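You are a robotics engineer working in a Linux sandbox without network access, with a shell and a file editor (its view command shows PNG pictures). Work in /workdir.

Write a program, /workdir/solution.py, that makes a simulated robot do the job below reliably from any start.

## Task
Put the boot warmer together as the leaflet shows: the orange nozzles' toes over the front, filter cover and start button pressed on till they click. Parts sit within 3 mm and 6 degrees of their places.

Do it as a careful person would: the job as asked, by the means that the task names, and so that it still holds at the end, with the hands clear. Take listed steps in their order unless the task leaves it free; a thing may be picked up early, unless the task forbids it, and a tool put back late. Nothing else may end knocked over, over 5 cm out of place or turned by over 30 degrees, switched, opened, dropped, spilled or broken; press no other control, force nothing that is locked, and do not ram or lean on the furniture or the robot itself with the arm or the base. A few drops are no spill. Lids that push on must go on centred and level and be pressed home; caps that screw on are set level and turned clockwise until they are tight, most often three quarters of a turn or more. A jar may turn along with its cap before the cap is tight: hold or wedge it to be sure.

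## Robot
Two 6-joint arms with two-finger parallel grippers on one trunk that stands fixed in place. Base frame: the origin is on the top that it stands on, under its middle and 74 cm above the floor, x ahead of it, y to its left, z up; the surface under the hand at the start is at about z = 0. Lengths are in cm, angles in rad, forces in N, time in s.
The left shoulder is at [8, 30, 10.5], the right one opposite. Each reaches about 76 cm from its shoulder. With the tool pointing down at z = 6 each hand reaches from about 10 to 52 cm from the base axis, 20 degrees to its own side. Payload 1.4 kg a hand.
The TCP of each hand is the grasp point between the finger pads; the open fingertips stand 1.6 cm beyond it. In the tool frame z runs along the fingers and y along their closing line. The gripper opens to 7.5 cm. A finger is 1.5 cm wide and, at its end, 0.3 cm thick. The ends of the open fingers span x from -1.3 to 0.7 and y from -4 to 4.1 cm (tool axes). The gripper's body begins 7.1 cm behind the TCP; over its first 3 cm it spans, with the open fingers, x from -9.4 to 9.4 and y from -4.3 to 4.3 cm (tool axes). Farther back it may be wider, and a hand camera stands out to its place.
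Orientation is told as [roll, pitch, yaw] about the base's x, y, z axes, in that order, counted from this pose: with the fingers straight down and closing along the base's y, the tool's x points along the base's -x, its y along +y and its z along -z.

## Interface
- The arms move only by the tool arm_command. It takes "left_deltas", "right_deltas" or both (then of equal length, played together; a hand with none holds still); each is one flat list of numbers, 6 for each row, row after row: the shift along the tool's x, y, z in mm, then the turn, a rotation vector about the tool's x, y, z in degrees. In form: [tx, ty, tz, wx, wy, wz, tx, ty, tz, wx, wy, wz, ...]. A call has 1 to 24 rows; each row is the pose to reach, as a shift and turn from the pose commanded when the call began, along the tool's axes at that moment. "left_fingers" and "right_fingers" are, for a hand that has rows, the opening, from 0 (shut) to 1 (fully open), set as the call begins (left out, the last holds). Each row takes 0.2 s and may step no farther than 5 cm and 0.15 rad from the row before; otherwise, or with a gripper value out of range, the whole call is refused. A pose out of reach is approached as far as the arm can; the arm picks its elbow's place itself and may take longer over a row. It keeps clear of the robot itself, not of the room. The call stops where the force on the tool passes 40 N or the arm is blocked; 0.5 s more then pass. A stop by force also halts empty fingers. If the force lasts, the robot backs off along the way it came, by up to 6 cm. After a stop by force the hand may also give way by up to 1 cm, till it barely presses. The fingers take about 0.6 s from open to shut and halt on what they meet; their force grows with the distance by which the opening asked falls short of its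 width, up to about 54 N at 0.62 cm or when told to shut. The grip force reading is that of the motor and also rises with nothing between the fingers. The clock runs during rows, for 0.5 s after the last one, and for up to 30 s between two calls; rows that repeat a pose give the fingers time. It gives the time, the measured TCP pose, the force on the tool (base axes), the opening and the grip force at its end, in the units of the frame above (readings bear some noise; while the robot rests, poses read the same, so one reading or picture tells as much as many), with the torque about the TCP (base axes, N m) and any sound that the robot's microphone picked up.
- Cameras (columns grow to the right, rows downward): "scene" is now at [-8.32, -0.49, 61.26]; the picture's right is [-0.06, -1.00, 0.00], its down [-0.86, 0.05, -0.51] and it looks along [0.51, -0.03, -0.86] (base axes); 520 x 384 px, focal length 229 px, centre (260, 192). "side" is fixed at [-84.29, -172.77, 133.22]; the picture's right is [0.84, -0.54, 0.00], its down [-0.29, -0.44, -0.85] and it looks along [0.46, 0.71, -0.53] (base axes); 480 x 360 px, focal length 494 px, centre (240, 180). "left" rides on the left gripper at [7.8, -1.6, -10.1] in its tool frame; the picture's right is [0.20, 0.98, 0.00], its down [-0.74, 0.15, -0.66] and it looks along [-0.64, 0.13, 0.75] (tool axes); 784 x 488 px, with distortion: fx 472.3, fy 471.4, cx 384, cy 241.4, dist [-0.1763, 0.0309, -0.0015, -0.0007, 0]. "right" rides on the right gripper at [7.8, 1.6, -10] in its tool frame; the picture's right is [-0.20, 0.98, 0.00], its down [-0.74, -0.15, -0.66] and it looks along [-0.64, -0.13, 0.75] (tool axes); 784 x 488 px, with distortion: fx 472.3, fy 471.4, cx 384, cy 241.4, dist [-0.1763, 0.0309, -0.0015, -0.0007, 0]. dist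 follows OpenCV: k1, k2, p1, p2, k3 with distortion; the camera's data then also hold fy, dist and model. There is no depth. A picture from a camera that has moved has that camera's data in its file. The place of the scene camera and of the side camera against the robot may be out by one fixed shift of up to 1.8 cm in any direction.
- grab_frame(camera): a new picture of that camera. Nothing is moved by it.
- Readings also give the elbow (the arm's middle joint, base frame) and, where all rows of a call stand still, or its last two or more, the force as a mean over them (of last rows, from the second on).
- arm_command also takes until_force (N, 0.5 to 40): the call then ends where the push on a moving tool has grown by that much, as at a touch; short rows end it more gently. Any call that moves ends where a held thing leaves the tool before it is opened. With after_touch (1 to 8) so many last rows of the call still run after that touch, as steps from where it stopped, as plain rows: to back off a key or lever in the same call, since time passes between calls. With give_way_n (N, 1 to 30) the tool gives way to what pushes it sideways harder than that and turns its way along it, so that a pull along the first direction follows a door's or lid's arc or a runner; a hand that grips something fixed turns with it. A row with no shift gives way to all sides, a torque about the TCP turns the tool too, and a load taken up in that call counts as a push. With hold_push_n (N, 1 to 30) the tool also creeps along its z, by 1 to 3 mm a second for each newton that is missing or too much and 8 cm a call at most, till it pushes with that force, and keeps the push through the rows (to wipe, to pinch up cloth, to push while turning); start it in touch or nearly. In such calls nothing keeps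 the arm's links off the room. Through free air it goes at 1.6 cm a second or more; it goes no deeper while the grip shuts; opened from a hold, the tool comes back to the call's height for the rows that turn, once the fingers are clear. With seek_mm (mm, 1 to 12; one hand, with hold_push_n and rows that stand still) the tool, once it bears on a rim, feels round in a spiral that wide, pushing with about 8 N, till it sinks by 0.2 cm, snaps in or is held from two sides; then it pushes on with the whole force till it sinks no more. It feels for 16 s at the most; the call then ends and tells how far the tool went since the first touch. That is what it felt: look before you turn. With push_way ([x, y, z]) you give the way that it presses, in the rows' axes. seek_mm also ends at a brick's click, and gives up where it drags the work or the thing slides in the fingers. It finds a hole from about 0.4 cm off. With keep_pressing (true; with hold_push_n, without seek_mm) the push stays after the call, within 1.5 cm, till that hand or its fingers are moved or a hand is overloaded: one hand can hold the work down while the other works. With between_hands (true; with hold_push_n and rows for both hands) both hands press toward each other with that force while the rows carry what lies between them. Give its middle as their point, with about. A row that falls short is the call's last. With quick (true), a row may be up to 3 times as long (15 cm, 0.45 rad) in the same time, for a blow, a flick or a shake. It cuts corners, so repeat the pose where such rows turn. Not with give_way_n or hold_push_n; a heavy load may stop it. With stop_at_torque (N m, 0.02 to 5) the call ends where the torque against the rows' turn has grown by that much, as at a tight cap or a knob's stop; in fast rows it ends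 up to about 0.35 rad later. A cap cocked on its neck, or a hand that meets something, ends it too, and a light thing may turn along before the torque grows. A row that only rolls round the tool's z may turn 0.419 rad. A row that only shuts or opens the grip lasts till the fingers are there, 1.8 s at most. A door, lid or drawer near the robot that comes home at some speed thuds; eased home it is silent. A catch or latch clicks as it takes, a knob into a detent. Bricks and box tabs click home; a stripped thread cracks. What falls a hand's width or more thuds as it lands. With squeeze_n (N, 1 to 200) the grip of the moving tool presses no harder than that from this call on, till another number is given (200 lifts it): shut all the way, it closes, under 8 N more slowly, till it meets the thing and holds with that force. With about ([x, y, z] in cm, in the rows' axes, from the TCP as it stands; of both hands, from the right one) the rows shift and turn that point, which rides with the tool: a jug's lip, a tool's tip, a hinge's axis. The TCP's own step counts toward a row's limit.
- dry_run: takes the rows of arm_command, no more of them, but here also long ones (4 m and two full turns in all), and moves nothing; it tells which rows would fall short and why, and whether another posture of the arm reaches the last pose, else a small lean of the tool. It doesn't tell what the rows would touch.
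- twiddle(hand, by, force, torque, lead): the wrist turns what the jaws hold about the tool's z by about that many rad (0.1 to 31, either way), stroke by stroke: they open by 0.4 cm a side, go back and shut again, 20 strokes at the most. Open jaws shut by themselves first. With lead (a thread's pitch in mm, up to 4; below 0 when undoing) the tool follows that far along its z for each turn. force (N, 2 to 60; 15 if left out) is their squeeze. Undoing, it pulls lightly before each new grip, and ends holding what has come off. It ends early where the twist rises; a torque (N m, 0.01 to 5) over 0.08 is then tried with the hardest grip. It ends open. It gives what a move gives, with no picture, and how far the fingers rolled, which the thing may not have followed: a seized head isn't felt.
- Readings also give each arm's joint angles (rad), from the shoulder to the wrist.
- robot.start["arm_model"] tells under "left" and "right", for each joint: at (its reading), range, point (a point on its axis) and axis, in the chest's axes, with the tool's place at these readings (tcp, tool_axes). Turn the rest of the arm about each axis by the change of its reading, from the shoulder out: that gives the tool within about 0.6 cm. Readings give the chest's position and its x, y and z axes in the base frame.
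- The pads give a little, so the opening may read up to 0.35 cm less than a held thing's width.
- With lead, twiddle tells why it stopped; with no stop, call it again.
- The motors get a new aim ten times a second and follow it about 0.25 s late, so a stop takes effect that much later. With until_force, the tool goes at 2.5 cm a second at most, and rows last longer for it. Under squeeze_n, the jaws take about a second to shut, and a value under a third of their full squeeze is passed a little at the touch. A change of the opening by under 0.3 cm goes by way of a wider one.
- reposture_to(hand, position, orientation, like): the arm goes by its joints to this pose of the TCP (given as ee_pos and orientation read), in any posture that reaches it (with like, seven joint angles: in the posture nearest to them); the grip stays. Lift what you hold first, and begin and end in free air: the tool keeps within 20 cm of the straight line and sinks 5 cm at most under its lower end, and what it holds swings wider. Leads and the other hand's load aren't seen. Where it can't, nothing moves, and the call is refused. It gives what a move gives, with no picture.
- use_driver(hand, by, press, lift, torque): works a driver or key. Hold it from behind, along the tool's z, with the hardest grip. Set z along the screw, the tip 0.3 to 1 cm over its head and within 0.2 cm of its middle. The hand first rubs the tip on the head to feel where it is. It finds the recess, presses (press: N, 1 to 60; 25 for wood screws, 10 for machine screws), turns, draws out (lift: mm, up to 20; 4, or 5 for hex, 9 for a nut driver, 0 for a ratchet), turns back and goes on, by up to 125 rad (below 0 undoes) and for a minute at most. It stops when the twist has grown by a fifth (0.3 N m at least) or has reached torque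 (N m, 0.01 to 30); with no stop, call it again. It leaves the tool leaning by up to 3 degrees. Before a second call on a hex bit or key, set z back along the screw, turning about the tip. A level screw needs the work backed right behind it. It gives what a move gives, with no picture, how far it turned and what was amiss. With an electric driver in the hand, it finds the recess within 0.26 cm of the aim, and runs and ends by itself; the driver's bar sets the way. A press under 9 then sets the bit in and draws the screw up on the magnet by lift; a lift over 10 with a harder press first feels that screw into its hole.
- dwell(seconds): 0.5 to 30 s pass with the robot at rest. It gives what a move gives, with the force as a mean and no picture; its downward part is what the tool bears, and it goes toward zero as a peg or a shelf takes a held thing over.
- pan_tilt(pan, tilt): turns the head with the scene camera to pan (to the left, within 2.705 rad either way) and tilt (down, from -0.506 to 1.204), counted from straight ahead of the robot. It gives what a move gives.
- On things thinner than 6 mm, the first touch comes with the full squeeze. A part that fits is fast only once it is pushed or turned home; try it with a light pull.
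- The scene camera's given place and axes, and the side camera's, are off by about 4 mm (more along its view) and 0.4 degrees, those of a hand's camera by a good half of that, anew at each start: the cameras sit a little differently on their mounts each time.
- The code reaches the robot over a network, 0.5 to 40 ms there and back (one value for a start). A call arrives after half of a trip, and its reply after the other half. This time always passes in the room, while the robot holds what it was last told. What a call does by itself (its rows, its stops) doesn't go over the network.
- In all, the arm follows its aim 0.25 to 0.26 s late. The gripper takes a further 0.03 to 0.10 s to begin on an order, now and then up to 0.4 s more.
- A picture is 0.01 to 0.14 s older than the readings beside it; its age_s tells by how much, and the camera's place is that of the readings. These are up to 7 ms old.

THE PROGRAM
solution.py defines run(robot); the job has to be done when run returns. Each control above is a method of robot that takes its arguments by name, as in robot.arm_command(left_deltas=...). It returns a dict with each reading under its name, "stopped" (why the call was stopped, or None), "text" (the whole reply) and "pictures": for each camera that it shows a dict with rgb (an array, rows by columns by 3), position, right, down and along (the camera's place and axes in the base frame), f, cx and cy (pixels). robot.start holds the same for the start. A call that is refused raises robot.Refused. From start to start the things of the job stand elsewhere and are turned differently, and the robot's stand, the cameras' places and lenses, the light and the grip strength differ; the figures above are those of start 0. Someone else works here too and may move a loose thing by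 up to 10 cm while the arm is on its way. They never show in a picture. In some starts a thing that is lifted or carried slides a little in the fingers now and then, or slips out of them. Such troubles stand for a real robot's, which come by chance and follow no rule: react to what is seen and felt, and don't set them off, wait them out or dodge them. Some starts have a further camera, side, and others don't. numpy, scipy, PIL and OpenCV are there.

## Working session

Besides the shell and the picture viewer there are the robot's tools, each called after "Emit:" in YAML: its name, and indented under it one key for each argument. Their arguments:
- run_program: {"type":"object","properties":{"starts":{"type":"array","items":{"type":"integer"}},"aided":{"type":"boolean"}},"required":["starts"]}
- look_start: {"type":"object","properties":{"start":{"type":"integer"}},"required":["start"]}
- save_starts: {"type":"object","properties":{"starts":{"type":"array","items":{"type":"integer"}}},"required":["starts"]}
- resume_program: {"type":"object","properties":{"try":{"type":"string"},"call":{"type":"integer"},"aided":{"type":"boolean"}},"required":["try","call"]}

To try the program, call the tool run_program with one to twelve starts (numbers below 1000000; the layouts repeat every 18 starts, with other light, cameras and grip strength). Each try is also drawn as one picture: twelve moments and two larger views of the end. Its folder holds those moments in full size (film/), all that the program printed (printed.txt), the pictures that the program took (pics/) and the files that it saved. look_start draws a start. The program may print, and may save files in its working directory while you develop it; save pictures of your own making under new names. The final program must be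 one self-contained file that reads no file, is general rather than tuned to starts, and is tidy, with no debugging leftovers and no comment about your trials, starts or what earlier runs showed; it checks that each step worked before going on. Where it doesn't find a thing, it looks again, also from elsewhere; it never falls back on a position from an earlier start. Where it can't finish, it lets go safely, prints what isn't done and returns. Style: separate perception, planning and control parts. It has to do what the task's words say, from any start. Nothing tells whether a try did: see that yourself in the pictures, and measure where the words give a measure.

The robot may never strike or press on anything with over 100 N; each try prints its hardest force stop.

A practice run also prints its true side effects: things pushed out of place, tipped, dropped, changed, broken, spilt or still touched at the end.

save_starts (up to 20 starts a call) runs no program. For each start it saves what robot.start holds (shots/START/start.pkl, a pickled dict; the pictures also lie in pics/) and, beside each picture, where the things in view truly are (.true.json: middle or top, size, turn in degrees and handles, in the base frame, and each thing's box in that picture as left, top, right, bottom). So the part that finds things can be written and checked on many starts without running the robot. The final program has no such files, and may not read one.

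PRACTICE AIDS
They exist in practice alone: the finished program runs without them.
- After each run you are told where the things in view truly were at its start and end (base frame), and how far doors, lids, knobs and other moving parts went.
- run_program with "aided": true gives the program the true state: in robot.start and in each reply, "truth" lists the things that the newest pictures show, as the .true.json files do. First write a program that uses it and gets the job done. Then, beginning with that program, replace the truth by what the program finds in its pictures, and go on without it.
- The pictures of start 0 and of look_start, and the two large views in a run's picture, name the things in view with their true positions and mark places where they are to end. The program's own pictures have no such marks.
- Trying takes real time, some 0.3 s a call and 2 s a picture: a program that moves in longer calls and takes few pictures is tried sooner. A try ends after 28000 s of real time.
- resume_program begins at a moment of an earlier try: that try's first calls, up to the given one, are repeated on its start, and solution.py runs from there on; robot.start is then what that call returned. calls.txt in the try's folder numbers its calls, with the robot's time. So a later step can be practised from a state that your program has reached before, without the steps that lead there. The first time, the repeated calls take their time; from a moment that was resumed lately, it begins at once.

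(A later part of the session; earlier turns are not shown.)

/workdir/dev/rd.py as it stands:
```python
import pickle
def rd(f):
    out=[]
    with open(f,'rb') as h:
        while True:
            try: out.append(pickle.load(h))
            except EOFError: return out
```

```bash
cd /workdir && cat src/40_planning.py src/50_control.py
```

```text
# ======================================================================================
# Planning
# ======================================================================================

STANDOFF, LIFT, HOVER = 6.5, 3.5, 2.5


@dataclass
class Grasp:
    """A grip with one anchor and one tilt of the hand."""
    tool: np.ndarray  # the tool's pose in the thing's frame
    width: float
    wide: float       # opening with which to reach round the thing
    cost: float

    @property
    def loose(self):
        """Opening with which to let go of the thing."""
        return min(self.wide, self.width + 1.3)


def grasps_of(kind, room, step=10, fallen=False, astray=False):
    """The grasps, at tilts that many degrees apart, in which the thing stays clear of the gripper's body.

    What has fallen over may also be taken from its underside, and what lies astray by the spare anchors.
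    """
    tilts = range(-180, 180, step) if fallen else range(-90, 91, step)
    grasps = [Grasp(shift(*anchor) @ hand_pose(grip.azimuth, tilt * DEG) @ shift(z=-grip.depth), grip.width,
                    min(FULL_OPENING, grip.width + room),
                    norm(np.subtract(anchor, grip.anchors[0]) * (0.6, 0.6, 0.25)) + min(0.8 * ((tilt - 12) * DEG) ** 2, 2)
                    + 0.5 * (2.2 - min(room, FULL_OPENING - grip.width)))
              for grip in kind.grips for anchor in grip.anchors + grip.spares * astray for tilt in tilts]
    balls = LINK_BALLS[3]
    return [grasp for grasp in grasps if (kind.shape.distance(carry(grasp.tool, balls[:, :3])) - balls[:, 3]).min() > 0.3]


@dataclass
class Transfer:
    """One move of a part, to its slot or, where it needs another grasp first, to a pose on the table."""
    hand: Hand
    body: Body
    grasp: Grasp
    facing: np.ndarray  # the equivalent of the body's pose to which the grasp applies
    goal: np.ndarray
    slot: Slot
    cost: float

    def pick_pose(self):
        return self.body.pose() @ self.facing @ self.grasp.tool


class Planner:
    """Clearances, free paths, viewpoints and grasps, for the world as it is estimated."""

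    LEAST_GAP, LEAST_SLACK = 0.15, 0.07
    GRASP_SETS = (2.2, 10), (1.1, 5)  # room round the part and step of the tilts: first the easy, then the narrow grasps
    JOINT_REACH = np.array([40.0, 40.0, 35.0, 22.0, 17.0, 10.0])

    def __init__(self, world):
        self.world = world
        self.random = np.random.default_rng(0)
        self.imagined = []  # obstacles that are not there yet
        self.floor = 0.0    # raised while things may stand about unseen

    def seat(self, slot):
        return self.world.base.pose() @ slot.seat

    def misfit(self, body, slot):
        """How far a body is from sitting in a slot: aside, above its seat, and turned or leaning."""
        seats = self.seat(slot) @ (slot.kind.turns() if slot.kind.symmetry else np.eye(4)[None])
        errors = inverse(seats) @ body.pose()
        angle = norm(to_twist(errors)[:, 3:]).min() if slot.kind.symmetry else lean_of(errors[0])
        return norm(errors[0, :2, 3]), errors[0, 2, 3], angle

    def gaps(self, centres, radii, obstacles, cap):
        """Least distance of each row of balls from the obstacles, given as (shape, pose)."""
        least = np.full(len(centres), cap)
        middles = centres.mean(1)
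        reaches = (norm(centres - middles[:, None]) + radii).max(1)
        for shape, placed in obstacles:
            back = inverse(placed)
            rows = np.nonzero(shape.box_distance(carry(back, middles)) - reaches < least)[0]
            if len(rows):
                local = carry(back, centres[rows])
                distance = shape.box_distance(local) - radii
                close = distance < least[rows, None]
                distance[close] = shape.distance(local[close]) - np.broadcast_to(radii, close.shape)[close]
                least[rows] = np.minimum(least[rows], distance.min(1))
        return least

    def clearance(self, hand, q, opening, load=None, ignore=(), cap=4.0):
        """Least distance of the arm and its load (shape, pose in the tool) from all else, for rows of joints."""
        bodies = [body for body in self.world.bodies if body.parent is not hand and body not in ignore]
        obstacles = [(body.shape, body.pose()) for body in bodies] + self.imagined
        tool = hand.links(q)[3]
        centres, radii = hand.balls(q)
        fingers = np.vstack([np.vstack([skin, FINGER_TIP]) + (0, side * opening / 2, 0) for side, skin in FINGER_SKINS.items()])
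        points = fingers if load is None else np.vstack([fingers, carry(load[1], load[0].skin)])
        points = carry(tool, points)
        upper, fore, wrist = np.cumsum([len(balls) for balls in LINK_BALLS[:3]])
        least = np.minimum((centres[..., 2] - radii)[:, upper:].min(1), points[..., 2].min(1)) - self.floor
        shoulder = len(SHOULDER_BALLS)  # it hardly strays, so a gap there counts threefold
        least = np.minimum.reduce([least, 3 * self.gaps(centres[:, :shoulder], radii[:shoulder], obstacles, cap / 3),
                                   self.gaps(centres[:, shoulder:fore], radii[shoulder:fore], obstacles, cap),
                                   self.gaps(centres[:, fore:], radii[fore:], obstacles, cap),
                                   self.gaps(points, 0.0, obstacles, cap)])
        for leaflet in self.world.all_of(LEAFLET):
            wall = leaflet.shape.high[0] - 2
            least = np.minimum(least, wall - carry(inverse(leaflet.pose()), centres)[..., 0].max(1) - 2)
        ends = np.concatenate([centres[:, wrist:], points[:, ::5]], 1)
        end_radii = np.r_[radii[wrist:], np.zeros(ends.shape[1] - len(radii[wrist:]))]
        own = norm(ends[:, :, None] - centres[:, None, :upper]) - np.maximum(end_radii, 1.0)[:, None] - radii[:upper]
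        other = self.world.other(hand)
        moving = np.vstack([np.column_stack(other.balls(other.q)), np.column_stack(other.fist(other.q))])
        foreign = np.vstack([POLE_BALLS, other.column(), moving])
        return np.minimum.reduce([least, own.min((1, 2)), self.ball_gap(ends, end_radii, self.feet()),
                                  self.ball_gap(centres, radii, foreign) - 1.0, self.ball_gap(ends, end_radii, foreign) - 0.3,
                                  self.ball_gap(*hand.fist(q), moving) - 1.0])

    def feet(self):
        return np.vstack([POLE_BALLS[:1]] + [hand.foot() for hand in self.world.hands])

    @staticmethod
    def ball_gap(centres, radii, balls):
        distance = cdist(centres.reshape(-1, 3), balls[:, :3]) - balls[:, 3]
        return (distance.min(1).reshape(centres.shape[:2]) - radii).min(1)

    def clearance_now(self, hand, q, cap=4.0):
        """Clearance with the present opening and load."""
        load = (hand.held.shape, hand.held.local) if hand.held else None
        return self.clearance(hand, q, hand.opening, load, cap=cap)

    def segment(self, start, end, step=1.2):
        count = int(np.ceil(norm((end - start) * self.JOINT_REACH) / step)) + 1
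        return np.linspace(start, end, max(count, 2))

    def path(self, hand, goal):
        """Corners of a free path in joint space, or None; near its ends it may be as tight as they are."""
        ends = np.array([hand.q, goal])
        room = self.clearance_now(hand, ends)
        if room[1] < 0:
            return None

        def passes(q, margin):
            away = norm((q[:, None] - ends) * self.JOINT_REACH)
            needed = np.minimum(margin, (room - 0.15 - 0.1 * np.abs(room) + 0.08 * away).min(1))
            return self.clearance_now(hand, q, margin + 0.1) >= needed

        for margin, tries in ((3.5, 120), (2.2, 300), (1.2, 900)):
            paths = []
            while len(paths) < 3 and (corners := self.connect(hand, ends, lambda q: passes(q, margin), tries)):
                paths.append(self.shorten(corners, lambda q: passes(q, margin)))
                if self.length(paths[-1]) < 1.4 * self.length(ends) + 15:
                    break
            if paths:
                return min(paths, key=self.length)
        return None

    def length(self, corners):
        return norm(np.diff(corners, axis=0) * self.JOINT_REACH).sum()

    def connect(self, hand, ends, passes, tries):
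        """Grows a random tree from either end until the two meet."""
        trees = [([end], [None]) for end in ends]

        def grow(tree, target):
            nodes, parents = tree
            nearest = int(np.argmin(norm((np.array(nodes) - target) * self.JOINT_REACH)))
            steps = self.segment(nodes[nearest], target)[1:]
            reached = 0
            for chunk in np.split(steps, [4, 20]):
                free = passes(chunk) if len(chunk) else np.ones(0, bool)
                reached += int(np.cumprod(free).sum())
                if not free.all():
                    break
            for index in sorted({reached // 2, reached} - {0}):
                nodes.append(steps[index - 1])
                parents.append(nearest)
            return reached == len(steps)

        def branch(tree):
            nodes, parents = tree
            chain = [len(nodes) - 1]
            while parents[chain[-1]] is not None:
                chain.append(parents[chain[-1]])
            return [nodes[index] for index in chain]

        for number in range(tries):
            if grow(trees[number % 2], trees[1 - number % 2][0][-1]):
                return branch(trees[0])[::-1] + branch(trees[1])[1:]
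            nodes = trees[number % 2][0]
            grow(trees[number % 2], self.sample(hand, nodes[self.random.integers(len(nodes))]))
        return None

    def sample(self, hand, near):
        """Random joint angles, mostly with the tool raised from where it is at the given ones."""
        kinematics = hand.kinematics
        rise = self.random.normal((0, 0, 7), (3, 3, 4))
        q = kinematics.joints(shift(*rise) @ kinematics.tool(near) @ from_twist(np.r_[0, 0, 0, self.random.normal(0, 0.12, 3)]))
        if self.random.random() < 0.4 or np.isnan(q).any():
            q = near + self.random.normal((0, -0.25, 0, -0.1, 0, 0), 0.35)
        low = np.maximum(kinematics.low + self.LEAST_SLACK, [-np.inf, -0.8, 0.6, -np.inf, -np.inf, -np.inf])
        return np.clip(q, low, kinematics.high - self.LEAST_SLACK)

    def shorten(self, corners, passes):
        corners = list(corners)
        for number in range(24):
            if len(corners) == 2:
                break
            first, last = (0, len(corners) - 2) if number == 0 else np.sort(self.random.choice(len(corners) - 1, 2, replace=False))
            a, b = self.random.random(2) * (number % 2)
            start = corners[first] + a * (corners[first + 1] - corners[first])
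            end = corners[last + 1] + b * (corners[last] - corners[last + 1])
            if passes(self.segment(start, end)).all():
                corners[first + 1:last + 1] = [start, end] if number % 2 else []
        return corners

    def posture_cost(self, hand, tools):
        """Joint readings for tool poses and their awkwardness, which is infinite out of reach."""
        q = hand.joints(tools)
        slack = np.minimum(hand.kinematics.slack(q), hand.kinematics.slack(q + hand.bend(q, hand.errors)) + 0.03)
        cost = 12 * np.maximum(0.25 - slack, 0) ** 2 + 0.5 * (q[..., 4] - np.pi / 2) ** 2 + 0.1 * q[..., 5] ** 2
        cost += 1.5 * np.maximum(1.1 - q[..., 2], 0) ** 2
        for barred in hand.barred:
            cost += 4 * np.exp(-(norm(q - barred) / 0.2) ** 2)
        return q, np.where((slack > self.LEAST_SLACK) & (q[..., 1] > -0.9), cost, np.inf)

    def views(self, hand, target, distance):
        """Ways for the hand's camera to see a point past the fingers: joints, cost, side, tilt and eye."""
        ahead = np.arctan2(*(target - hand.kinematics.origin)[1::-1])
        sides, tilts, ranges = box(np.arange(-90, 91, 15) * DEG, np.arange(-20, 61, 10) * DEG, (1.0, 1.25, 1.6)).T
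        rays = np.outer(distance * ranges, unit(np.array([0.0, -0.2, 1.0])))
        tools = shift(*target) @ hand_pose(ahead + sides, tilts) @ pose(position=-carry(hand.camera.local, rays))
        q, cost = self.posture_cost(hand, tools)
        return q, cost + ranges, sides, tilts, (tools @ hand.camera.local)[:, :3, 3]

    def in_sight(self, hand, eye, points, subject):
        """The share of the points that neither the other arm nor a thing, but for the subject, hides."""
        other = self.world.other(hand)
        balls = np.vstack([POLE_BALLS, other.column(), np.column_stack(other.balls(other.q))])
        rays = points - eye
        along = np.clip((balls[:, :3] - eye) @ rays.T / (rays * rays).sum(1), 0, 1)
        shown = (norm(eye + along[..., None] * rays - balls[:, None, :3]) > balls[:, 3:]).all(0)
        for thing in other.fingers() + [body for body in self.world.bodies if body is not subject]:
            back = inverse(thing.pose())
            shown &= ~thing.shape.hides(carry(back, eye), carry(back, points))
        return shown.mean()

    def best_view(self, hand, q, cost, eyes, points, subject, margin):
        """The cheapest of the views that is free and shows the points, or None."""
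        best, least = None, np.inf
        for index in np.argsort(cost)[:np.isfinite(cost).sum()]:
            if cost[index] >= least:
                break
            shown = self.in_sight(hand, eyes[index], points, subject)
            total = cost[index] + 4 * (1 - shown)
            if shown > 0.3 and total < least and self.clearance_now(hand, q[index, None], margin + 1)[0] > margin:
                best, least = q[index], total
        return best

    def viewpoint(self, hand, target, distance, subject=None, side=0.0, tilt=25 * DEG, margin=4.0):
        """Joints at which the hand's camera sees a point; side and tilt are wishes."""
        q, cost, sides, tilts, eyes = self.views(hand, target, distance)
        cost += (sides - side) ** 2 + (tilts - tilt) ** 2
        return self.best_view(hand, q, cost, eyes, target + ring(1.5, 0, corners=6), subject, margin)

    def cross_view(self, hand, body):
        """Joints at which the hand's camera sees a body across the line of sight of the other hand's."""
        target = body.pose()[:3, 3]
        q, cost, _, tilts, eyes = self.views(hand, target, 26)
        sight = unit((target - self.world.other(hand).camera.pose()[:3, 3])[:2])
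        cost = 0.4 * cost + 3 * (unit((target - eyes)[:, :2]) @ sight) ** 2 + (tilts - 30 * DEG) ** 2
        return self.best_view(hand, q, cost, eyes, carry(body.pose(), body.shape.skin), body, 4.0)

    def station_costs(self, hand, body, grasps, poses, rise, placing):
        """Cost of taking a body from each pose (or of leaving it there) with each grasp."""
        costs = np.full((len(grasps), len(poses)), np.inf)
        for number, grasp in enumerate(grasps):
            tools = poses @ grasp.tool
            level = np.nonzero((np.abs(tools[:, 2, 1]) < (0.6 if body.kind.symmetry else 0.2)) & (tools[:, 2, 2] < 0.05))[0]
< truncated lines 283-312 >
... bodies if body.kind is slot.kind), grasps, slot)[1].min(2)
            self.imagined = []
            return np.minimum(costs.min(1), 20).sum()
        return max(slots, key=cost) if len(slots) > 1 else slots[0]

    def transfer(self, bodies, slot, aversion):
        """The best next move toward filling a slot with one of the bodies; None if there is none."""
        options = []
        for room, step in self.GRASP_SETS:
            if min((option.cost for option in options), default=np.inf) > 2:
                options += self.direct_moves(bodies, grasps_of(slot.kind, room, step), slot, aversion)
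        for room, step in self.GRASP_SETS:
            if min(option.cost for option in options) > 6:
                options += [self.detour(body, room, step, slot, aversion) for body in bodies]
        best = min(options, key=lambda option: option.cost)
        return best if np.isfinite(best.cost) else None

    def direct_moves(self, bodies, grasps, slot, aversion):
        goals, place = self.slot_costs(bodies[0], grasps, slot)
        return [self.best_move(body, grasps, place, goals, slot, aversion) for body in bodies]

    def make_room(self, body, aversion):
        """A move that takes the nearest loose part away from a body that is hemmed in, or None."""
        def gap(other):
            return self.gaps(carry(body.pose(), body.shape.skin)[None], 0.0, [(other.shape, other.pose())], 9.0)[0]
        loose = [other for other in self.world.bodies if other.kind.grips and other.parent is None and other is not body]
        for other in sorted(loose, key=gap):
            if gap(other) < 7:
                move = self.detour(other, 1.4, 10, None, aversion)
                if np.isfinite(move.cost):
                    return move
        return None

    def best_move(self, body, grasps, onward, goals, slot, aversion):
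        """The cheapest pick, given the onward costs by hand, grasp and goal."""
        pick = self.pick_costs(body, grasps, body.pose())
        extra = [[grasp.cost + aversion(hand, body, grasp) for grasp in grasps] for hand in self.world.hands]
        total = pick.min(2) + onward.min(2) + extra
        h, g = np.unravel_index(np.argmin(total), total.shape)
        return Transfer(self.world.hands[h], body, grasps[g], body.kind.equivalents()[np.argmin(pick[h, g])],
                        goals[np.argmin(onward[h, g])], slot, total[h, g])

    def elbow_room(self, body, points, cap):
        """Least distance of each row of points from the other things and from the robot's feet."""
        obstacles = [(other.shape, other.pose()) for other in self.world.bodies if other is not body]
        return np.minimum(self.gaps(points, 0.0, obstacles, cap), self.ball_gap(points, 0.0, self.feet()) - 3)

    def free_spots(self, body):
        """Places on the table with room round them, a few within easy reach of either arm and of both."""
        spots = box(np.arange(12, 48, 1.5), np.arange(-42, 43, 1.5), [1.0])
        room = self.elbow_room(body, spots[:, None], 10.0)
        room = np.where(room > 4.0, room + self.random.normal(0, 0.3, len(room)), -np.inf)
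        left, right = (np.abs(norm(spots - hand.kinematics.origin) - 32) for hand in self.world.hands)
        chosen = []
        for stretch in (np.maximum(left, right), left, right) * 2:
            best = np.argmax(room - 0.3 * stretch)
            if np.isfinite(room[best]):
                chosen.append(spots[best] * [1, 1, 0])
                room[norm(spots - chosen[-1]) < 9] = -np.inf
        return chosen

    def stops(self, body, rests):
        """Poses in which a body can be set down in these ways."""
        kind, stops = body.kind, []
        for spot, rest in itertools.product(self.free_spots(body), rests):
            yaws = np.arange(0, 360, 360 if kind.symmetry == 0 and abs(rest[2, 2]) > 0.99 else 30) * DEG
            stops.extend(shift(*spot) @ turn("z", yaws) @ rest)
        return [stop for stop in stops if self.elbow_room(body, carry(stop, kind.shape.skin)[None], 3.0)[0] > 1.5]

    def detour(self, body, room, step, slot, aversion):
        """The first move of the cheapest way to the slot (if any) that sets the body down for a new grasp."""
        kind, fallen = body.kind, lean_of(body.pose()) > 1.0
        grasps = grasps_of(kind, room, step, fallen, astray=body.parent is not None or bool(fallen and room < 2))
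        own = np.array([grasp.cost for grasp in grasps])
        stops = self.stops(body, kind.rests() if fallen else kind.rests()[:1])
        if not stops:
            return Transfer(None, body, None, None, None, None, np.inf)
        goals = (np.array(stops)[:, None] @ kind.turns()).reshape(-1, 4, 4)
        costs = np.array([self.station_costs(hand, body, grasps, goals, LIFT, False) for hand in self.world.hands])
        at_stop = costs.reshape(2, len(grasps), len(stops), -1).min(3)
        to_go = direct = self.slot_costs(body, grasps, slot)[1].min(2) if slot else np.zeros((2, len(grasps)))
        for _ in range(2):
            from_stop = 3 + (at_stop + (to_go + own)[..., None]).min((0, 1))
            to_go = np.minimum(direct, (at_stop + from_stop).min(2))
        return self.best_move(body, grasps, costs + np.repeat(from_stop, len(kind.turns())), goals, None, aversion)

    def onward(self, transfer, slots):
        """The best goal for a held part as it now sits in the fingers: one of the slots, else the table."""
        hand, body = transfer.hand, transfer.body
        grasp = replace(transfer.grasp, tool=inverse(body.local))
        options = [(slot, self.seat(slot) @ body.kind.turns()) for slot in slots if slot.kind is body.kind]
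        if stops := self.stops(body, body.kind.rests()):
            options.append((None, (np.array(stops)[:, None] @ body.kind.turns()).reshape(-1, 4, 4)))
        moves = []
        for slot, goals in options:
            rise = slot.depth + slot.hurdle + HOVER if slot else LIFT
            costs = self.station_costs(hand, body, [grasp], shift(z=0.7) @ goals, rise, True)[0]
            costs += 0 if slot else 6 + 4 * lean_of(goals)
            moves.append(replace(transfer, grasp=grasp, goal=goals[np.argmin(costs)], slot=slot, cost=costs.min()))
        best = min(moves, key=lambda move: move.cost, default=None)
        return best if best and np.isfinite(best.cost) else None

    def press_pose(self, body, aversion):
        """The hand, and its pose in a part's frame, that presses the middle of its top with shut fingers."""
        azimuths, tilts, _ = box(np.arange(0, 360, 15) * DEG, np.arange(10, 61, 10) * DEG, [0]).T
        tools = shift(z=body.shape.high[2]) @ hand_pose(azimuths, tilts) @ shift(*-FINGER_TIP[1])
        options = []
        for hand in self.world.hands:
            q, cost = self.posture_cost(hand, np.array([shift(z=height) @ body.pose() @ tools for height in (0, LIFT)]))
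            for index in np.nonzero(np.isfinite(cost.max(0)))[0]:
                gap = self.clearance(hand, q[:, index], 0.0, None, [body], 2.0).min()
                reach = norm(hand.kinematics.tool(q[0, index])[:2, 3] - hand.kinematics.origin[:2])
                total = cost[:, index].max() + tilts[index] ** 2 + (2 - gap) ** 2 + reach / 50 + aversion(hand, body, None)
                options += [(total, hand, tools[index])] if gap > self.LEAST_GAP else []
        return min(options, key=lambda option: option[0])[1:] if options else None

    def way_out(self, hand):
        """A pose that the tool reaches on a straight line out of a tight spot, or None."""
        here, best, most = hand.pose(), None, -np.inf
        for up, back in ((4, 0), (0, 5), (3, 3), (2, 0)):
            end = shift(z=up) @ here @ shift(z=-back)
            q = hand.joints(between(here, end, np.linspace(0.15, 1, 6)))
            if hand.kinematics.slack(q).min() > 0 and (room := self.clearance_now(hand, q, 1.5).sum()) > most:
                best, most = end, room
        return best


# ======================================================================================
# Control
# ======================================================================================

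class Setback(Exception):
    """Something did not go as planned; the job looks again and goes on from what it finds."""


class Impasse(Exception):
    """The job cannot go on."""


class Arm:
    """Moves one hand to true poses and keeps its estimate up to date."""

    ROWS_PER_CALL, LONGEST_ROW, WIDEST_ROW = 24, 3.5, 0.12
    STIFFNESS = np.array([80.0, 80.0, 80.0, 10.0, 10.0, 10.0])  # of the joints, in N m per rad
    PARKED = np.array([-0.45, -0.6, 1.8, 0.5, np.pi / 2, 0.0])
    SQUEEZE = 40

    def __init__(self, robot, hand, planner):
        self.robot, self.hand, self.planner, self.name = robot, hand, planner, hand.name
        self.aim = hand.read_pose

    def run(self, aims, opening=None):
        """Runs rows given as poses of the kind that the motors read."""
        options = {"squeeze_n": self.SQUEEZE} if opening == 0 else {}
        if opening is not None:
            options[self.name + "_fingers"] = float(np.clip(opening / FULL_OPENING, 0, 1))
        for first in range(0, len(aims), self.ROWS_PER_CALL):
            chunk = np.array(aims[first:first + self.ROWS_PER_CALL])
            rows = to_twist(inverse(self.aim) @ chunk) * np.repeat([10, 1 / DEG], 3)
            reply = self.robot.arm_command(**{self.name + "_deltas": rows.ravel().tolist()}, **options)
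            narrowed = self.hand.opening - reply[self.name + "_opening"]
            self.hand.update(self.hand.pose_in(reply))
            self.hand.opening = reply[self.name + "_opening"]
            self.planner.world.hear(self.hand, str(reply.get("heard")))
            short = "out of reach" in reply["text"]
            self.aim = self.hand.read_pose if short or reply["stopped"] else chunk[-1]
            if short and norm(chunk[-1, :3, 3] - self.aim[:3, 3]) > 1.0:
                self.hand.barred.append(np.nan_to_num(self.hand.kinematics.joints(chunk[-1])))
            dbg.moved(self, reply, len(chunk), options)  #dbg
            if reply["stopped"]:
                raise Setback(f"the {self.name} arm was {reply['stopped']}")
            if self.hand.held and opening is None and narrowed > 0.8:
                raise Setback(f"the {self.hand.held.kind.name} has slipped in the fingers")

    def rows_to(self, aim, step):
        change = to_twist(inverse(self.aim) @ aim)
        count = int(max(norm(change[:3]) / step, norm(change[3:]) / (0.05 * step))) + 1
        return list(between(self.aim, aim, np.arange(1, count + 1) / count))

    def joints_for(self, goal):
        q = self.hand.joints(goal)
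        if self.hand.kinematics.slack(q) < -0.02:
            raise Setback(f"the {self.name} arm cannot reach that far")
        return q

    def expect(self, goal, tolerance):
        """Makes sure that the tool has got near a true pose."""
        if norm(goal[:3, 3] - self.hand.pose()[:3, 3]) > tolerance:
            self.relax()
            raise Setback(f"the {self.name} arm was held up")

    def glide(self, goal, step=1.2, tolerance=1.5):
        """Moves the tool straight to a true pose, allowing for how the arm trails its aim now."""
        rows = self.rows_to(self.hand.kinematics.tool(self.joints_for(goal)) @ inverse(self.hand.read_pose) @ self.aim, step)
        self.run(rows + rows[-1:])
        self.expect(goal, tolerance)

    def settle(self, goal, tolerance, point=np.zeros(3), tries=3):
        """Repeats a move until the joints' friction has left a point of the tool within the tolerance."""
        for _ in range(tries):
            now = self.hand.pose()
            distance = norm((carry(goal, point) - carry(now, point)) * [1, 1, 0.5])
            if distance < tolerance and norm(to_twist(inverse(now) @ goal)[3:]) < 0.8 * DEG + tolerance / 10:
                break
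            self.glide(goal)
            if self.strained():
                self.relax()
                raise Setback(f"the {self.name} arm has met something")

    def travel(self, goal, opening=None):
        """Follows a free path to joint angles, the slower the tighter it is."""
        self.hand.opening = opening or self.hand.opening
        corners = self.planner.path(self.hand, goal)
        if corners is None:
            raise Setback(f"the {self.name} arm finds no free path")
        q = np.vstack([self.planner.segment(*pair, step=0.25) for pair in zip(corners, corners[1:])])
        tools = self.hand.kinematics.tool(q)
        steps = np.repeat(np.clip(self.planner.clearance_now(self.hand, q[::6]), 0.8, self.LONGEST_ROW), 6)[1:len(q)]
        changes = to_twist(inverse(tools[:-1]) @ tools[1:])
        progress = np.cumsum(np.maximum(norm(changes[:, :3]), norm(changes[:, 3:]) * self.LONGEST_ROW / self.WIDEST_ROW) / steps)
        marks = np.linspace(0, progress[-1], int(progress[-1]) + 2)[1:]
        rows = list(tools[1:][np.minimum(np.searchsorted(progress, marks), len(progress) - 1)])
        self.run(self.rows_to(rows[0], 2.4) + rows[1:] + rows[-1:], opening)
        self.expect(self.hand.links(goal)[3], 2.5)

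    def rise(self):
        """First move, before anything is known: up and back from the table."""
        start, origin = self.hand.read_pose, self.hand.kinematics.origin
        outward = unit((start[:3, 3] - origin) * [1, 1, 0])
        self.run(self.rows_to(shift(z=2.5) @ start, 1.5))
        high = shift(*origin[:2], 26) @ shift(*33 * outward) @ hand_pose(np.arctan2(*outward[1::-1]), 40 * DEG)
        self.run(self.rows_to(high, 2.0))

    def back_off(self):
        """Leaves a tight spot on a straight line."""
        if self.planner.clearance_now(self.hand, self.hand.q[None])[0] < 1.0:
            goal = self.planner.way_out(self.hand)
            if goal is not None:
                self.relax()
                self.glide(goal, 0.8)

    def park(self):
        if norm(self.hand.q - self.PARKED) > 0.15:
            self.back_off()
            self.travel(self.PARKED)

    def grip(self, opening):
        self.run([self.aim] * 3, opening)

    def strained(self):
        """Whether the tool trails its aim by more than friction and weight account for."""
        lag = to_twist(inverse(self.aim) @ self.hand.read_pose)
        return norm(lag[:3]) > 1.1 or norm(lag[3:]) > 2.2 * DEG

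    def relax(self):
        """Takes the aim back to where the tool is, if it pushes on something."""
        if self.strained():
            self.run(self.rows_to(self.hand.read_pose, 1.0))

    def push(self, force, point):
        """Sets the soft joints to press a point of the tool straight down with that force."""
        kinematics = self.hand.kinematics
        heights = carry(kinematics.tool(self.hand.q + 1e-4 * np.eye(7, 6)), point[None])[:, 0, 2]
        levers = (heights[:6] - heights[6]) / 1e-4 / 100
        rows = self.rows_to(kinematics.tool(self.hand.q - force * levers / self.STIFFNESS), 0.6)
        self.run(rows + rows[-1:])
```

```bash
cd /workdir && cat dev/dbg.py dev/ed.py dev/ck.py dev/sm.py dev/vd.py; cat build.py
```

```text
import numpy as np, cv2, pickle, time, os
from scipy.spatial.transform import Rotation as Rot
LOG=[None]; CAND=[]; TRACK=[]; ST=dict(n=0,calls=0,truth=None,t0=time.time(),job=None,data=None)
np.set_printoptions(suppress=True,linewidth=200)
SAVE=os.environ.get('NOSAVE') is None
def log(*a):
    if LOG[0] is None: LOG[0]=open('log.txt','w')
    print(*a,file=LOG[0],flush=True)
def start(job): ST['job']=job
def candidate(kind,level,match,colour,merit): CAND.append((kind.name,level,match.support,match.shown,colour,merit))
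def name(b): return b.kind.name.split()[0 if b.kind.name.split()[0] not in('filter','start','drip') else 1][:5] if hasattr(b,'kind') else 'fing'
def tracked(sight,body,match,moved=None):
    if match: TRACK.append(f'{name(body)}:{match.support:.2f}/{match.shown:.1f}'+('*' if moved is not None else '')+('?' if getattr(body,'lost',0) else ''))
SEEN={}
def found(job):
    W=job.world; new=[b for b in W.bodies if not b.lost and SEEN.get(id(b),True)]
    for b in W.bodies: SEEN[id(b)]=b.lost
    if new or W.missing(): log('FOUND',*[f"{name(b)}{np.round(b.middle(),1)}t{np.degrees(np.arccos(np.clip(b.pose()[2,2],-1,1))):.0f}" for b in new],'MISSING',[k.name for k in W.missing()])
def frame(reply): ST['truth']=reply.get('truth'); ST['calls']+=1; ST['data']=reply['pictures']
def tw(T): return np.r_[T[:3,3],np.degrees(Rot.from_matrix(T[:3,:3]).as_rotvec())]
def moved(arm,r,n,opt):
    ST['calls']+=1; h=arm.name; H=arm.hand
    ex={k:v for k,v in r.items() if not k.startswith(('left','right','chest','head')) and k not in('text','pictures','truth','time','stopped')}
    d=H.read_pose[:3,3]-arm.aim[:3,3]; a=np.degrees(Rot.from_matrix(H.read_pose[:3,:3]@arm.aim[:3,:3].T).as_rotvec())
    log(f"#{ST['calls']} {r['time']:.0f} {h[0]} n{n}",np.round(H.pose()[:3,3],2),'lag',np.round(d,2),np.round(a,1),'F',np.round(r[h+'_wrist_force']).astype(int),f"o{r[h+'_opening']} g{r[h+'_grip_force']:.0f}",{k.split('_')[-1]:(round(v,2) if isinstance(v,float) else v) for k,v in opt.items()} or '',r['stopped'] or '',ex or '')
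    if r.get('truth'): ST['mtruth']=r['truth']
    with open('moves.pkl','ab') as f: pickle.dump(dict(h=h,aim=arm.aim,read=H.read_pose,r={k:v for k,v in r.items() if k!='pictures'},n=n,opt=opt,call=ST['calls']),f)
def transfer(T):
    if T is None: log('TRANSFER none'); return
    log(f"TRANSFER {T.body.kind.name} {T.hand.name} at {np.round(T.body.pose()[:3,3],1)} -> {'slot' if T.slot else 'table'} {np.round(T.goal[:3,3],1)} lean {np.degrees(np.arccos(np.clip(T.goal[2,2],-1,1))):.0f} tilt {np.degrees(np.arctan2(np.hypot(*T.grasp.tool[:2,2]),-T.grasp.tool[2,2])):.0f} wide {T.grasp.wide:.1f} cost {T.cost:.1f} real {time.time()-ST['t0']:.0f}s")
NAME={'boot warmer base':'base','drip pan':'drip pan','long grey tube':'grey tube','short black tube':'black tube','orange boot nozzle':'orange nozzle','teal glove nozzle':'teal nozzle','air filter':'air filter','cedar cartridge':'cedar cartridge','filter cover':'filter cover','start button':'start button'}
def looked(job,sight):
    W=job.world; out=[]
    T=ST['truth']
    if isinstance(T,dict): T=T.get('things')
    for t in T or []:
        c=[b for b in W.bodies if b.kind.name==NAME.get(t['name'])]
        if c:
            b=min(c,key=lambda b:np.linalg.norm(b.middle()-t['centre'])); d=b.middle()-t['centre']
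            if b.parent in W.hands or b.kind.name=='base' or np.linalg.norm(d)>1.5: out.append(f"{name(b)}{np.round(d,2)}t{t.get('tilt')}/{np.degrees(np.arccos(min(1,b.pose()[2,2]))):.1f}")
    for b in W.bodies:
        if b.lost: SEEN[id(b)]=True; out.append('LOST:'+name(b))
    log(f"#{ST['calls']} LOOK {ST['n']} {sight.camera.name}",' '.join(TRACK),'| err' if out else '',*out); TRACK.clear()
    if SAVE:
        os.makedirs('ov',exist_ok=True); cv2.imwrite(f"ov/{ST['n']:03d}.jpg",overlay(sight,scale=2 if sight.camera.name=='scene' else 1.5),[1,85])
        with open('looks.pkl','ab') as f: pickle.dump(dict(n=ST['n'],call=ST['calls'],cam=sight.camera.name,eye=sight.camera.pose(),truth=T,bodies=[(b.kind.name,b.pose(),b.lost) for b in W.bodies],hands=[(h.q.copy(),h.errors.copy(),h.opening,h.pose(),h.camera.local) for h in W.hands]),f)
    ST['n']+=1
def overlay(sight,things=None,scale=2,gamma=0.7):
    pic=sight.picture; inv=np.linalg.inv
    im=cv2.resize(((pic.rgb[...,::-1]/255.)**gamma*255).astype('uint8'),None,fx=scale,fy=scale,interpolation=cv2.INTER_CUBIC)
    eye=sight.camera.pose()
    if things is None: things=[b for b in sight.world.bodies if not b.lost]+(sight.camera.parent.fingers() if sight.camera.name!='scene' else [])
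    for b in things:
        P=inv(eye)@b.pose(); sm,_=sight.outline(b.shape,P,sight.screens(b))
        if len(sm)<2: continue
        u,n,L=sight.trace(b.shape,P,sm); o,c=pic.nearest_edges(u,n,b.shape.shade[sm],1.2)
        for p,a,g in zip(u,o,c): cv2.circle(im,tuple(np.round((p*scale+(scale-1)/2)*4).astype(int)),4,(0,255,0) if g>0.014 and abs(a)<1.1 else (0,0,255),-1,cv2.LINE_AA,2)
    return im[::-1,::-1].copy() if pic.lens.any() else im

# ---- checkpoints and experiments
import io
G={}
def _names():
    d={k:v for k,v in G.items() if isinstance(v,type) or callable(v) and getattr(v,'__module__','')==G['__name__']}
    for k in G['KINDS']: d['kind:'+k.name]=k; d['shape:'+k.name]=k.shape
    return d
def checkpoint(job):
    ids={id(v):k for k,v in _names().items()}; ids[id(job.robot)]='robot'
    class P(pickle.Pickler):
        def persistent_id(self,o): return ids.get(id(o))
    os.makedirs('ck',exist_ok=True)
    with open(f"ck/{ST['calls']}.pkl",'wb') as f: P(f).dump(job)
    log('CHECKPOINT',ST['calls'])
def restore(path,robot):
    d=_names(); d['robot']=robot
    class U(pickle.Unpickler):
        def persistent_load(self,k): return d[k]
    ST['calls']=int(os.path.basename(path)[:-4]); job=U(open(path,'rb')).load(); ST['job']=job
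    return job
def experiment(robot,g):
    G.update(g)
    if not os.path.exists('/workdir/dev/exp.py'): return False
    e=dict(g); exec(compile(open('/workdir/dev/exp.py').read(),'exp.py','exec'),e); e['experiment'](robot); return True

# ---- fault injection (practice only): dev/faults.json = {"lift": p, "hover": p, "kinds": [...], "most": n}
import json
FAULT=dict(done=set(),rng=None,n=0)
def fault(job,stage,transfer):
    if not os.path.exists('/workdir/dev/faults.json'): return
    cfg=json.load(open('/workdir/dev/faults.json')); body=transfer.body
    if FAULT['rng'] is None: FAULT['rng']=np.random.default_rng(int(abs(job.robot.start['left_ee_pos'][0]*1000+job.robot.start['right_ee_pos'][2]*100))+cfg.get('seed',0))
    rng=FAULT['rng']; key=(stage,job.world.bodies.index(body))
    if key in FAULT['done'] or FAULT['n']>=cfg.get('most',99) or cfg.get('kinds') and body.kind.name not in cfg['kinds']: return
    FAULT['done'].add(key)
    if rng.random()>cfg.get(stage,0): return
    FAULT['n']+=1; arm=job.arms[transfer.hand]; H=transfer.hand; g=G
    up,tilt=(rng.uniform(*cfg.get('up',(1,5))),rng.uniform(*cfg.get('tilt',(5,35)))) if stage=='lift' else (1.0,rng.uniform(0,10))
    side=np.r_[rng.normal(0,cfg.get('side',2),2),0] if stage=='hover' else np.zeros(3)
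    log(f'FAULT {stage} {body.kind.name} up {up:.1f} tilt {tilt:.0f}'); print(f'FAULT {stage} {body.kind.name}.')
    arm.glide(g['shift'](z=up)@H.pose()); arm.glide(g['shift'](*side)@H.pose()@g['turn']('y',np.radians(tilt)))
    H.held=None; arm.grip(min(7.5,H.opening+0.8)); H.held=body
    if stage=='lift': arm.glide(g['shift'](z=cfg.get('after',2))@H.pose())
    raise g['Setback']('fault injected')
def sub(f,a,b,n=1):
    s=open(f).read(); assert s.count(a)>=1,(f,a); assert n==0 or s.count(a)==n,(f,a,s.count(a)); open(f,'w').write(s.replace(a,b))
def cut(f,a,b,new):
    s=open(f).read(); i=s.index(a); j=s.index(b,i) if b else len(s); open(f,'w').write(s[:i]+new+s[j:])
G,M,P,L,C,J=['/workdir/src/'+n+'.py' for n in('10_geometry','20_models','30_perception','40_planning','50_control','60_job')]
import os; os.environ['NOSAVE']='1'
import sol,dbg,pickle,cv2,numpy as np,time,sys
from sol import *
dbg.G.update(vars(sol)); dbg.LOG[0]=open('/dev/null','w')
def load(run,n): return dbg.restore(f'/workdir/runs/{run}/ck/{n}.pkl',None)
def show(W):
    for b in W.bodies: print(b.kind.name,np.round(b.middle(),1),round(np.degrees(lean_of(b.pose()))),'lost'*bool(b.lost),'seated'*b.seated,end='; ')
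    print([np.round(h.column()[0,:3],1) for h in W.hands])
import sys,re
for run in sys.argv[1:]:
    print('==',run); n=0
    for i,l in enumerate(open(run+'/log.txt')):
        l=re.sub(r' +',' ',l.strip()).replace('[ ','[')
        if l.startswith(('FAULT','TRANSFER','SETBACK','misfit','FOUND')) or 'heard' in l or 'stopped' in l: print(i,l[:210] if 'heard' not in l else l[:8]+l[l.index('F ['):])
# verdict from the last true state of an aided run, or from pasted 'truly, at the end' text on stdin
import sys,pickle,re,numpy as np
SP=[(x,4.2) for x in(-10.8,-3.6,3.6,10.8)]
SEATS={'drip pan':[(0,4.2,5.8)],'long grey tube':[(x,y,10.55) for x,y in SP],'teal glove nozzle':[(x,y,17.3) for x,y in SP[1:3]],
'short black tube':[(x,y,17.55) for x,y in SP[::3]],'orange boot nozzle':[(x,y-1.3,22.6) for x,y in SP[::3]],'air filter':[(-9.1,-4.8,6.6)],'cedar cartridge':[(-4.7,-4.8,6.6)],'filter cover':[(-7,-4.8,6.9)],'start button':[(9.5,-5,5.9)]}
def verdict(T):
    b=[t for t in T if t['name']=='boot warmer base'][0]; a=np.radians(b['yaw']); R=np.array([[np.cos(a),np.sin(a)],[-np.sin(a),np.cos(a)]])
    worst=0; wz=0; bad=[]; yaws=[]
    for n,seats in SEATS.items():
        c=[t for t in T if t['name']==n]
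        for s in seats:
            if not c: bad.append('unseen '+n); continue
            e=[np.r_[R@(np.array(t['centre'][:2])-b['centre'][:2]),t['centre'][2]]-s for t in c]; i=np.argmin(np.linalg.norm(e,axis=1))
            d=np.linalg.norm(e[i][:2]); worst=max(worst,d); wz=max(wz,abs(e[i][2]))
            if np.linalg.norm(e[i])>0.33 or c[i].get('tilt',0)>3 or n in('filter cover','start button') and abs(e[i][2])>0.05: bad.append(f"{n} {np.round(e[i],2)} t{c[i].get('tilt')}")
            if 'orange' in n: yaws.append((c[i]['yaw']-b['yaw']+180)%360-180)
    return f"{'BAD' if bad or max(map(abs,yaws),default=9)>5 else 'OK '} xy {worst:.2f} z {wz:.2f} toes {yaws} {bad or ''}"
if __name__=='__main__':
    for run in sys.argv[1:]:
        f=open(run+'/looks.pkl','rb'); T=None
        while True:
            try: d=pickle.load(f)
            except EOFError: break
            if d['cam']=='scene': T=d['truth']
        print(run,verdict(T),'|',' '.join(open(run+'/printed.txt').read().split())[:400])
import glob,sys
final='final' in sys.argv
out=''
for f in sorted(glob.glob('/workdir/src/*.py')):
    out+=''.join(l for l in open(f) if not(final and l.rstrip().endswith('#dbg')))
open('/workdir/dev/sol.py','w').write(out)
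if len(sys.argv)>1: open('/workdir/solution.py','w').write(out)
```

```bash
cd /workdir && sed -n 280,315p src/40_planning.py; cat dev/fitdim.py | head -40; python3 dev/sm.py runs/023_start158 | grep -v misfit | head -40; ls runs/023_start158/ck
```

```text
        for number, grasp in enumerate(grasps):
            tools = poses @ grasp.tool
            level = np.nonzero((np.abs(tools[:, 2, 1]) < (0.6 if body.kind.symmetry else 0.2)) & (tools[:, 2, 2] < 0.05))[0]
            empty = [tools[level] @ shift(z=-back) for back in (0, STANDOFF / 2, STANDOFF)]
            laden = [shift(z=height) @ tools[level] for height in (1.2, rise / 2 + 0.6, rise)]
            q, cost = self.posture_cost(hand, np.array(empty + laden))
            cost = cost.max(0, initial=0)
            usable = np.isfinite(cost)
            if not usable.any():
                continue
            opening = (grasp.loose if placing else grasp.wide) + 0.4
            gaps = self.clearance(hand, q[:, usable].reshape(-1, 6), opening, None, [body], 2.5).reshape(6, -1)
            if not placing:
                gaps[0] = np.minimum(gaps[0], self.clearance(hand, q[0, usable], grasp.width, None, [body], 0.5))
            tight = 2.5 * np.maximum(1.3 - gaps[1:].min(0), 0) ** 2 + 0.3 * (2.5 - gaps[2]) ** 2
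            costs[number, level[usable]] = np.where(gaps.min(0) > self.LEAST_GAP, cost[usable] + tight, np.inf)
        return costs

    def slot_costs(self, body, grasps, slot):
        """Poses in which a body fills a slot, and the costs by hand, grasp and pose."""
        poses, rise = self.seat(slot) @ shift(z=slot.drop) @ slot.kind.turns(), slot.depth + slot.hurdle + HOVER
        return poses, np.array([self.station_costs(hand, body, grasps, poses, rise, True) for hand in self.world.hands])

    def pick_costs(self, body, grasps, placed):
        poses = placed @ body.kind.equivalents()
        return np.array([self.station_costs(hand, body, grasps, poses, LIFT, False) for hand in self.world.hands])

    def hardest_slot(self, slots, bodies):
        """The slot that would be hardest to reach once the others are filled."""
        def cost(slot):
            self.imagined = [(other.kind.shape, self.seat(other)) for other in slots if other is not slot]
            grasps = grasps_of(slot.kind, 2.2, 15)
            costs = self.slot_costs(next(body for body in bodies if body.kind is slot.kind), grasps, slot)[1].min(2)
            self.imagined = []
            return np.minimum(costs.min(1), 20).sum()
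        return max(slots, key=cost) if len(slots) > 1 else slots[0]
"""fit shape parameters on stored looks"""
import sys,os,json,glob; sys.path.insert(0,'/workdir/dev'); os.environ['NOSAVE']='1'
import numpy as np, pickle, cv2, sol, dbg
from sol import *
from rd import rd
from PIL import Image
np.set_printoptions(suppress=True,linewidth=200,precision=3)
def load_run(run):
    L=rd(run+'/looks.pkl'); P=sorted((f for f in glob.glob(run+'/pics/*.png') if not os.path.basename(f).startswith('000')),key=lambda f:int(os.path.basename(f).split('_')[0]))
    assert len(L)==len(P),(len(L),len(P))
    return L,P
def data_of(f):
    d=json.load(open(f[:-4]+'.json')); d['rgb']=np.array(Image.open(f).convert('RGB')); return d
def sight_of(l,f,start):
    W=World(start)
    for h,(q,e,o,p,c) in zip(W.hands,l['hands']): h.q,h.errors,h.opening,h.camera.local=q,e,o,c
    for n,p,lost in l['bodies']:
        b=Body(next(k for k in KINDS if k.name==n),W.estimator); b.local=p; b.lost=lost; W.bodies.append(b)
    cam=W.scene_camera if l['cam']=='scene' else W.hands[l['cam']=='right'].camera
    if l['cam']=='scene': cam.local=l['eye']
    return W,Sight(Picture(data_of(f)),cam,W)
def resid(s,shape,placed,screens,cov=spreads(0.15,1.0)):
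    m=s.fit(shape,placed,cov,screens)
    if m is None: return None,None,None
    sm,_=s.outline(shape,m.pose,screens); u,n,L=s.trace(shape,m.pose,sm); o,c=s.picture.nearest_edges(u,n,shape.shade[sm],1.5)
    return m,(np.minimum(o*o,2.0**2)*(c>0.014)+4*(c<=0.014))@L/L.sum(),(sm,u,n,o,c)
== runs/023_start158
8 FOUND base[23.4 -6.6 3.4]t0 leafl[58.9 -7.3 12.5]t0 pan[32.6 11.5 0.8]t0 teal[36.9 29.6 3.4]t0 butto[11.8 17.2 0.8]t0 orang[31.7 -36.9 3.2]t0 grey[46.4 -52.5 5.1]t0 teal[30.5 -30.7 3.4]t0 cedar[40.4 -44.9 1.6]t
23 TRANSFER drip pan left at [32.8 11.6 -0. ] -> slot [22.4 -10.7 5. ] lean 0 tilt 20 wide 7.5 cost 0.4 real 60s
33 FAULT lift drip pan up 3.6 tilt 16
38 SETBACK fault injected
43 TRANSFER drip pan right at [31.8 11.5 -0. ] -> slot [22.5 -10.7 5. ] lean 0 tilt 20 wide 7.5 cost 0.7 real 84s
48 SETBACK the drip pan has moved
52 TRANSFER drip pan right at [34.3 10.6 -0. ] -> slot [22.5 -10.7 5. ] lean 0 tilt 10 wide 7.5 cost 1.9 real 98s
125 TRANSFER cedar cartridge right at [40.4 -44.6 -0. ] -> slot [29.1 -2.9 5.4] lean 0 tilt 20 wide 4.6 cost 0.0 real 218s
152 TRANSFER air filter right at [13. -23.9 -0. ] -> slot [33.3 -4. 5.4] lean 0 tilt 15 wide 4.3 cost 1.7 real 261s
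193 TRANSFER filter cover right at [25.2 -49. -0. ] -> slot [31.3 -3.5 5.3] lean 0 tilt 10 wide 7.5 cost 0.4 real 328s
204 FAULT lift filter cover up 3.9 tilt 13
209 SETBACK fault injected
214 FOUND cover[26.5 -45.5 1.9]t0 MISSING []
215 TRANSFER filter cover right at [26.5 -45.5 -0. ] -> slot [31.3 -3.5 5.3] lean 0 tilt 10 wide 7.5 cost 1.5 real 356s
264 #237 376F [2 2 6] o0.0 g29 {'heard': 'snap'}
270 TRANSFER start button left at [11.9 17.2 -0. ] -> slot [15.2 0.5 5.2] lean 0 tilt 10 wide 5.0 cost 0.0 real 450s
312 FOUND orang[25.5 20.9 3.2]t0 MISSING []
320 #288 457F [0 0 12] o0.0 g28 {'heard': 'snap'}
326 TRANSFER grey tube right at [46.2 -52.2 0. ] -> slot [32.9 -13.1 5.8] lean 0 tilt 20 wide 6.2 cost 0.0 real 548s
353 TRANSFER grey tube right at [28.3 -24. -0. ] -> slot [25.8 -11.5 5.8] lean 0 tilt 20 wide 6.2 cost 0.1 real 596s
377 TRANSFER grey tube left at [46.6 21.6 -0. ] -> slot [18.8 -9.8 5.8] lean 0 tilt 20 wide 6.2 cost 0.1 real 648s
403 TRANSFER grey tube left at [22.4 36. 0. ] -> slot [11.8 -8.1 5.8] lean 0 tilt 20 wide 6.2 cost 0.1 real 704s
430 FOUND black[39.5 -26.5 3.7]t0 grey[26. -11.5 10.6]t0 MISSING []
433 TRANSFER teal nozzle left at [36.9 29.5 -0. ] -> slot [25.9 -11.5 14.3] lean 0 tilt 40 wide 6.2 cost 0.2 real 764s
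457 SETBACK the teal nozzle seems not to have stayed in its place
465 TRANSFER teal nozzle right at [30.6 -30.7 -0. ] -> slot [18.5 -9.7 14.3] lean 0 tilt 20 wide 6.2 cost 0.8 real 819s
493 FOUND pan[22.4 -10.6 5.8]t0 MISSING []
496 TRANSFER black tube right at [39.4 -26.6 0. ] -> slot [32.9 -13.2 14.3] lean 0 tilt 30 wide 6.2 cost 0.2 real 875s
524 TRANSFER black tube left at [39.2 19.8 0. ] -> slot [11.8 -8.1 14.3] lean 0 tilt 30 wide 6.2 cost 0.2 real 921s
552 TRANSFER orange nozzle left at [26.8 20.7 0. ] -> table [35.4 22.9 0. ] lean 0 tilt 0 wide 5.7 cost 4.9 real 987s
576 TRANSFER orange nozzle right at [35.2 22.8 0. ] -> slot [32.9 -13.2 19.8] lean 0 tilt 60 wide 5.7 cost 1.5 real 1037s
606 TRANSFER orange nozzle right at [32.9 -36.9 -0. ] -> table [28.1 12.6 0. ] lean 0 tilt 20 wide 5.7 cost 4.0 real 1105s
631 TRANSFER orange nozzle left at [28.2 12.8 0. ] -> slot [11.9 -8.2 19.8] lean 0 tilt 40 wide 5.7 cost 0.9 real 1153s
107.pkl
133.pkl
169.pkl
187.pkl
227.pkl
239.pkl
277.pkl
290.pkl
314.pkl
335.pkl
34.pkl
356.pkl
380.pkl
4.pkl
403.pkl
41.pkl
427.pkl
451.pkl
474.pkl
493.pkl
516.pkl
535.pkl
557.pkl
```

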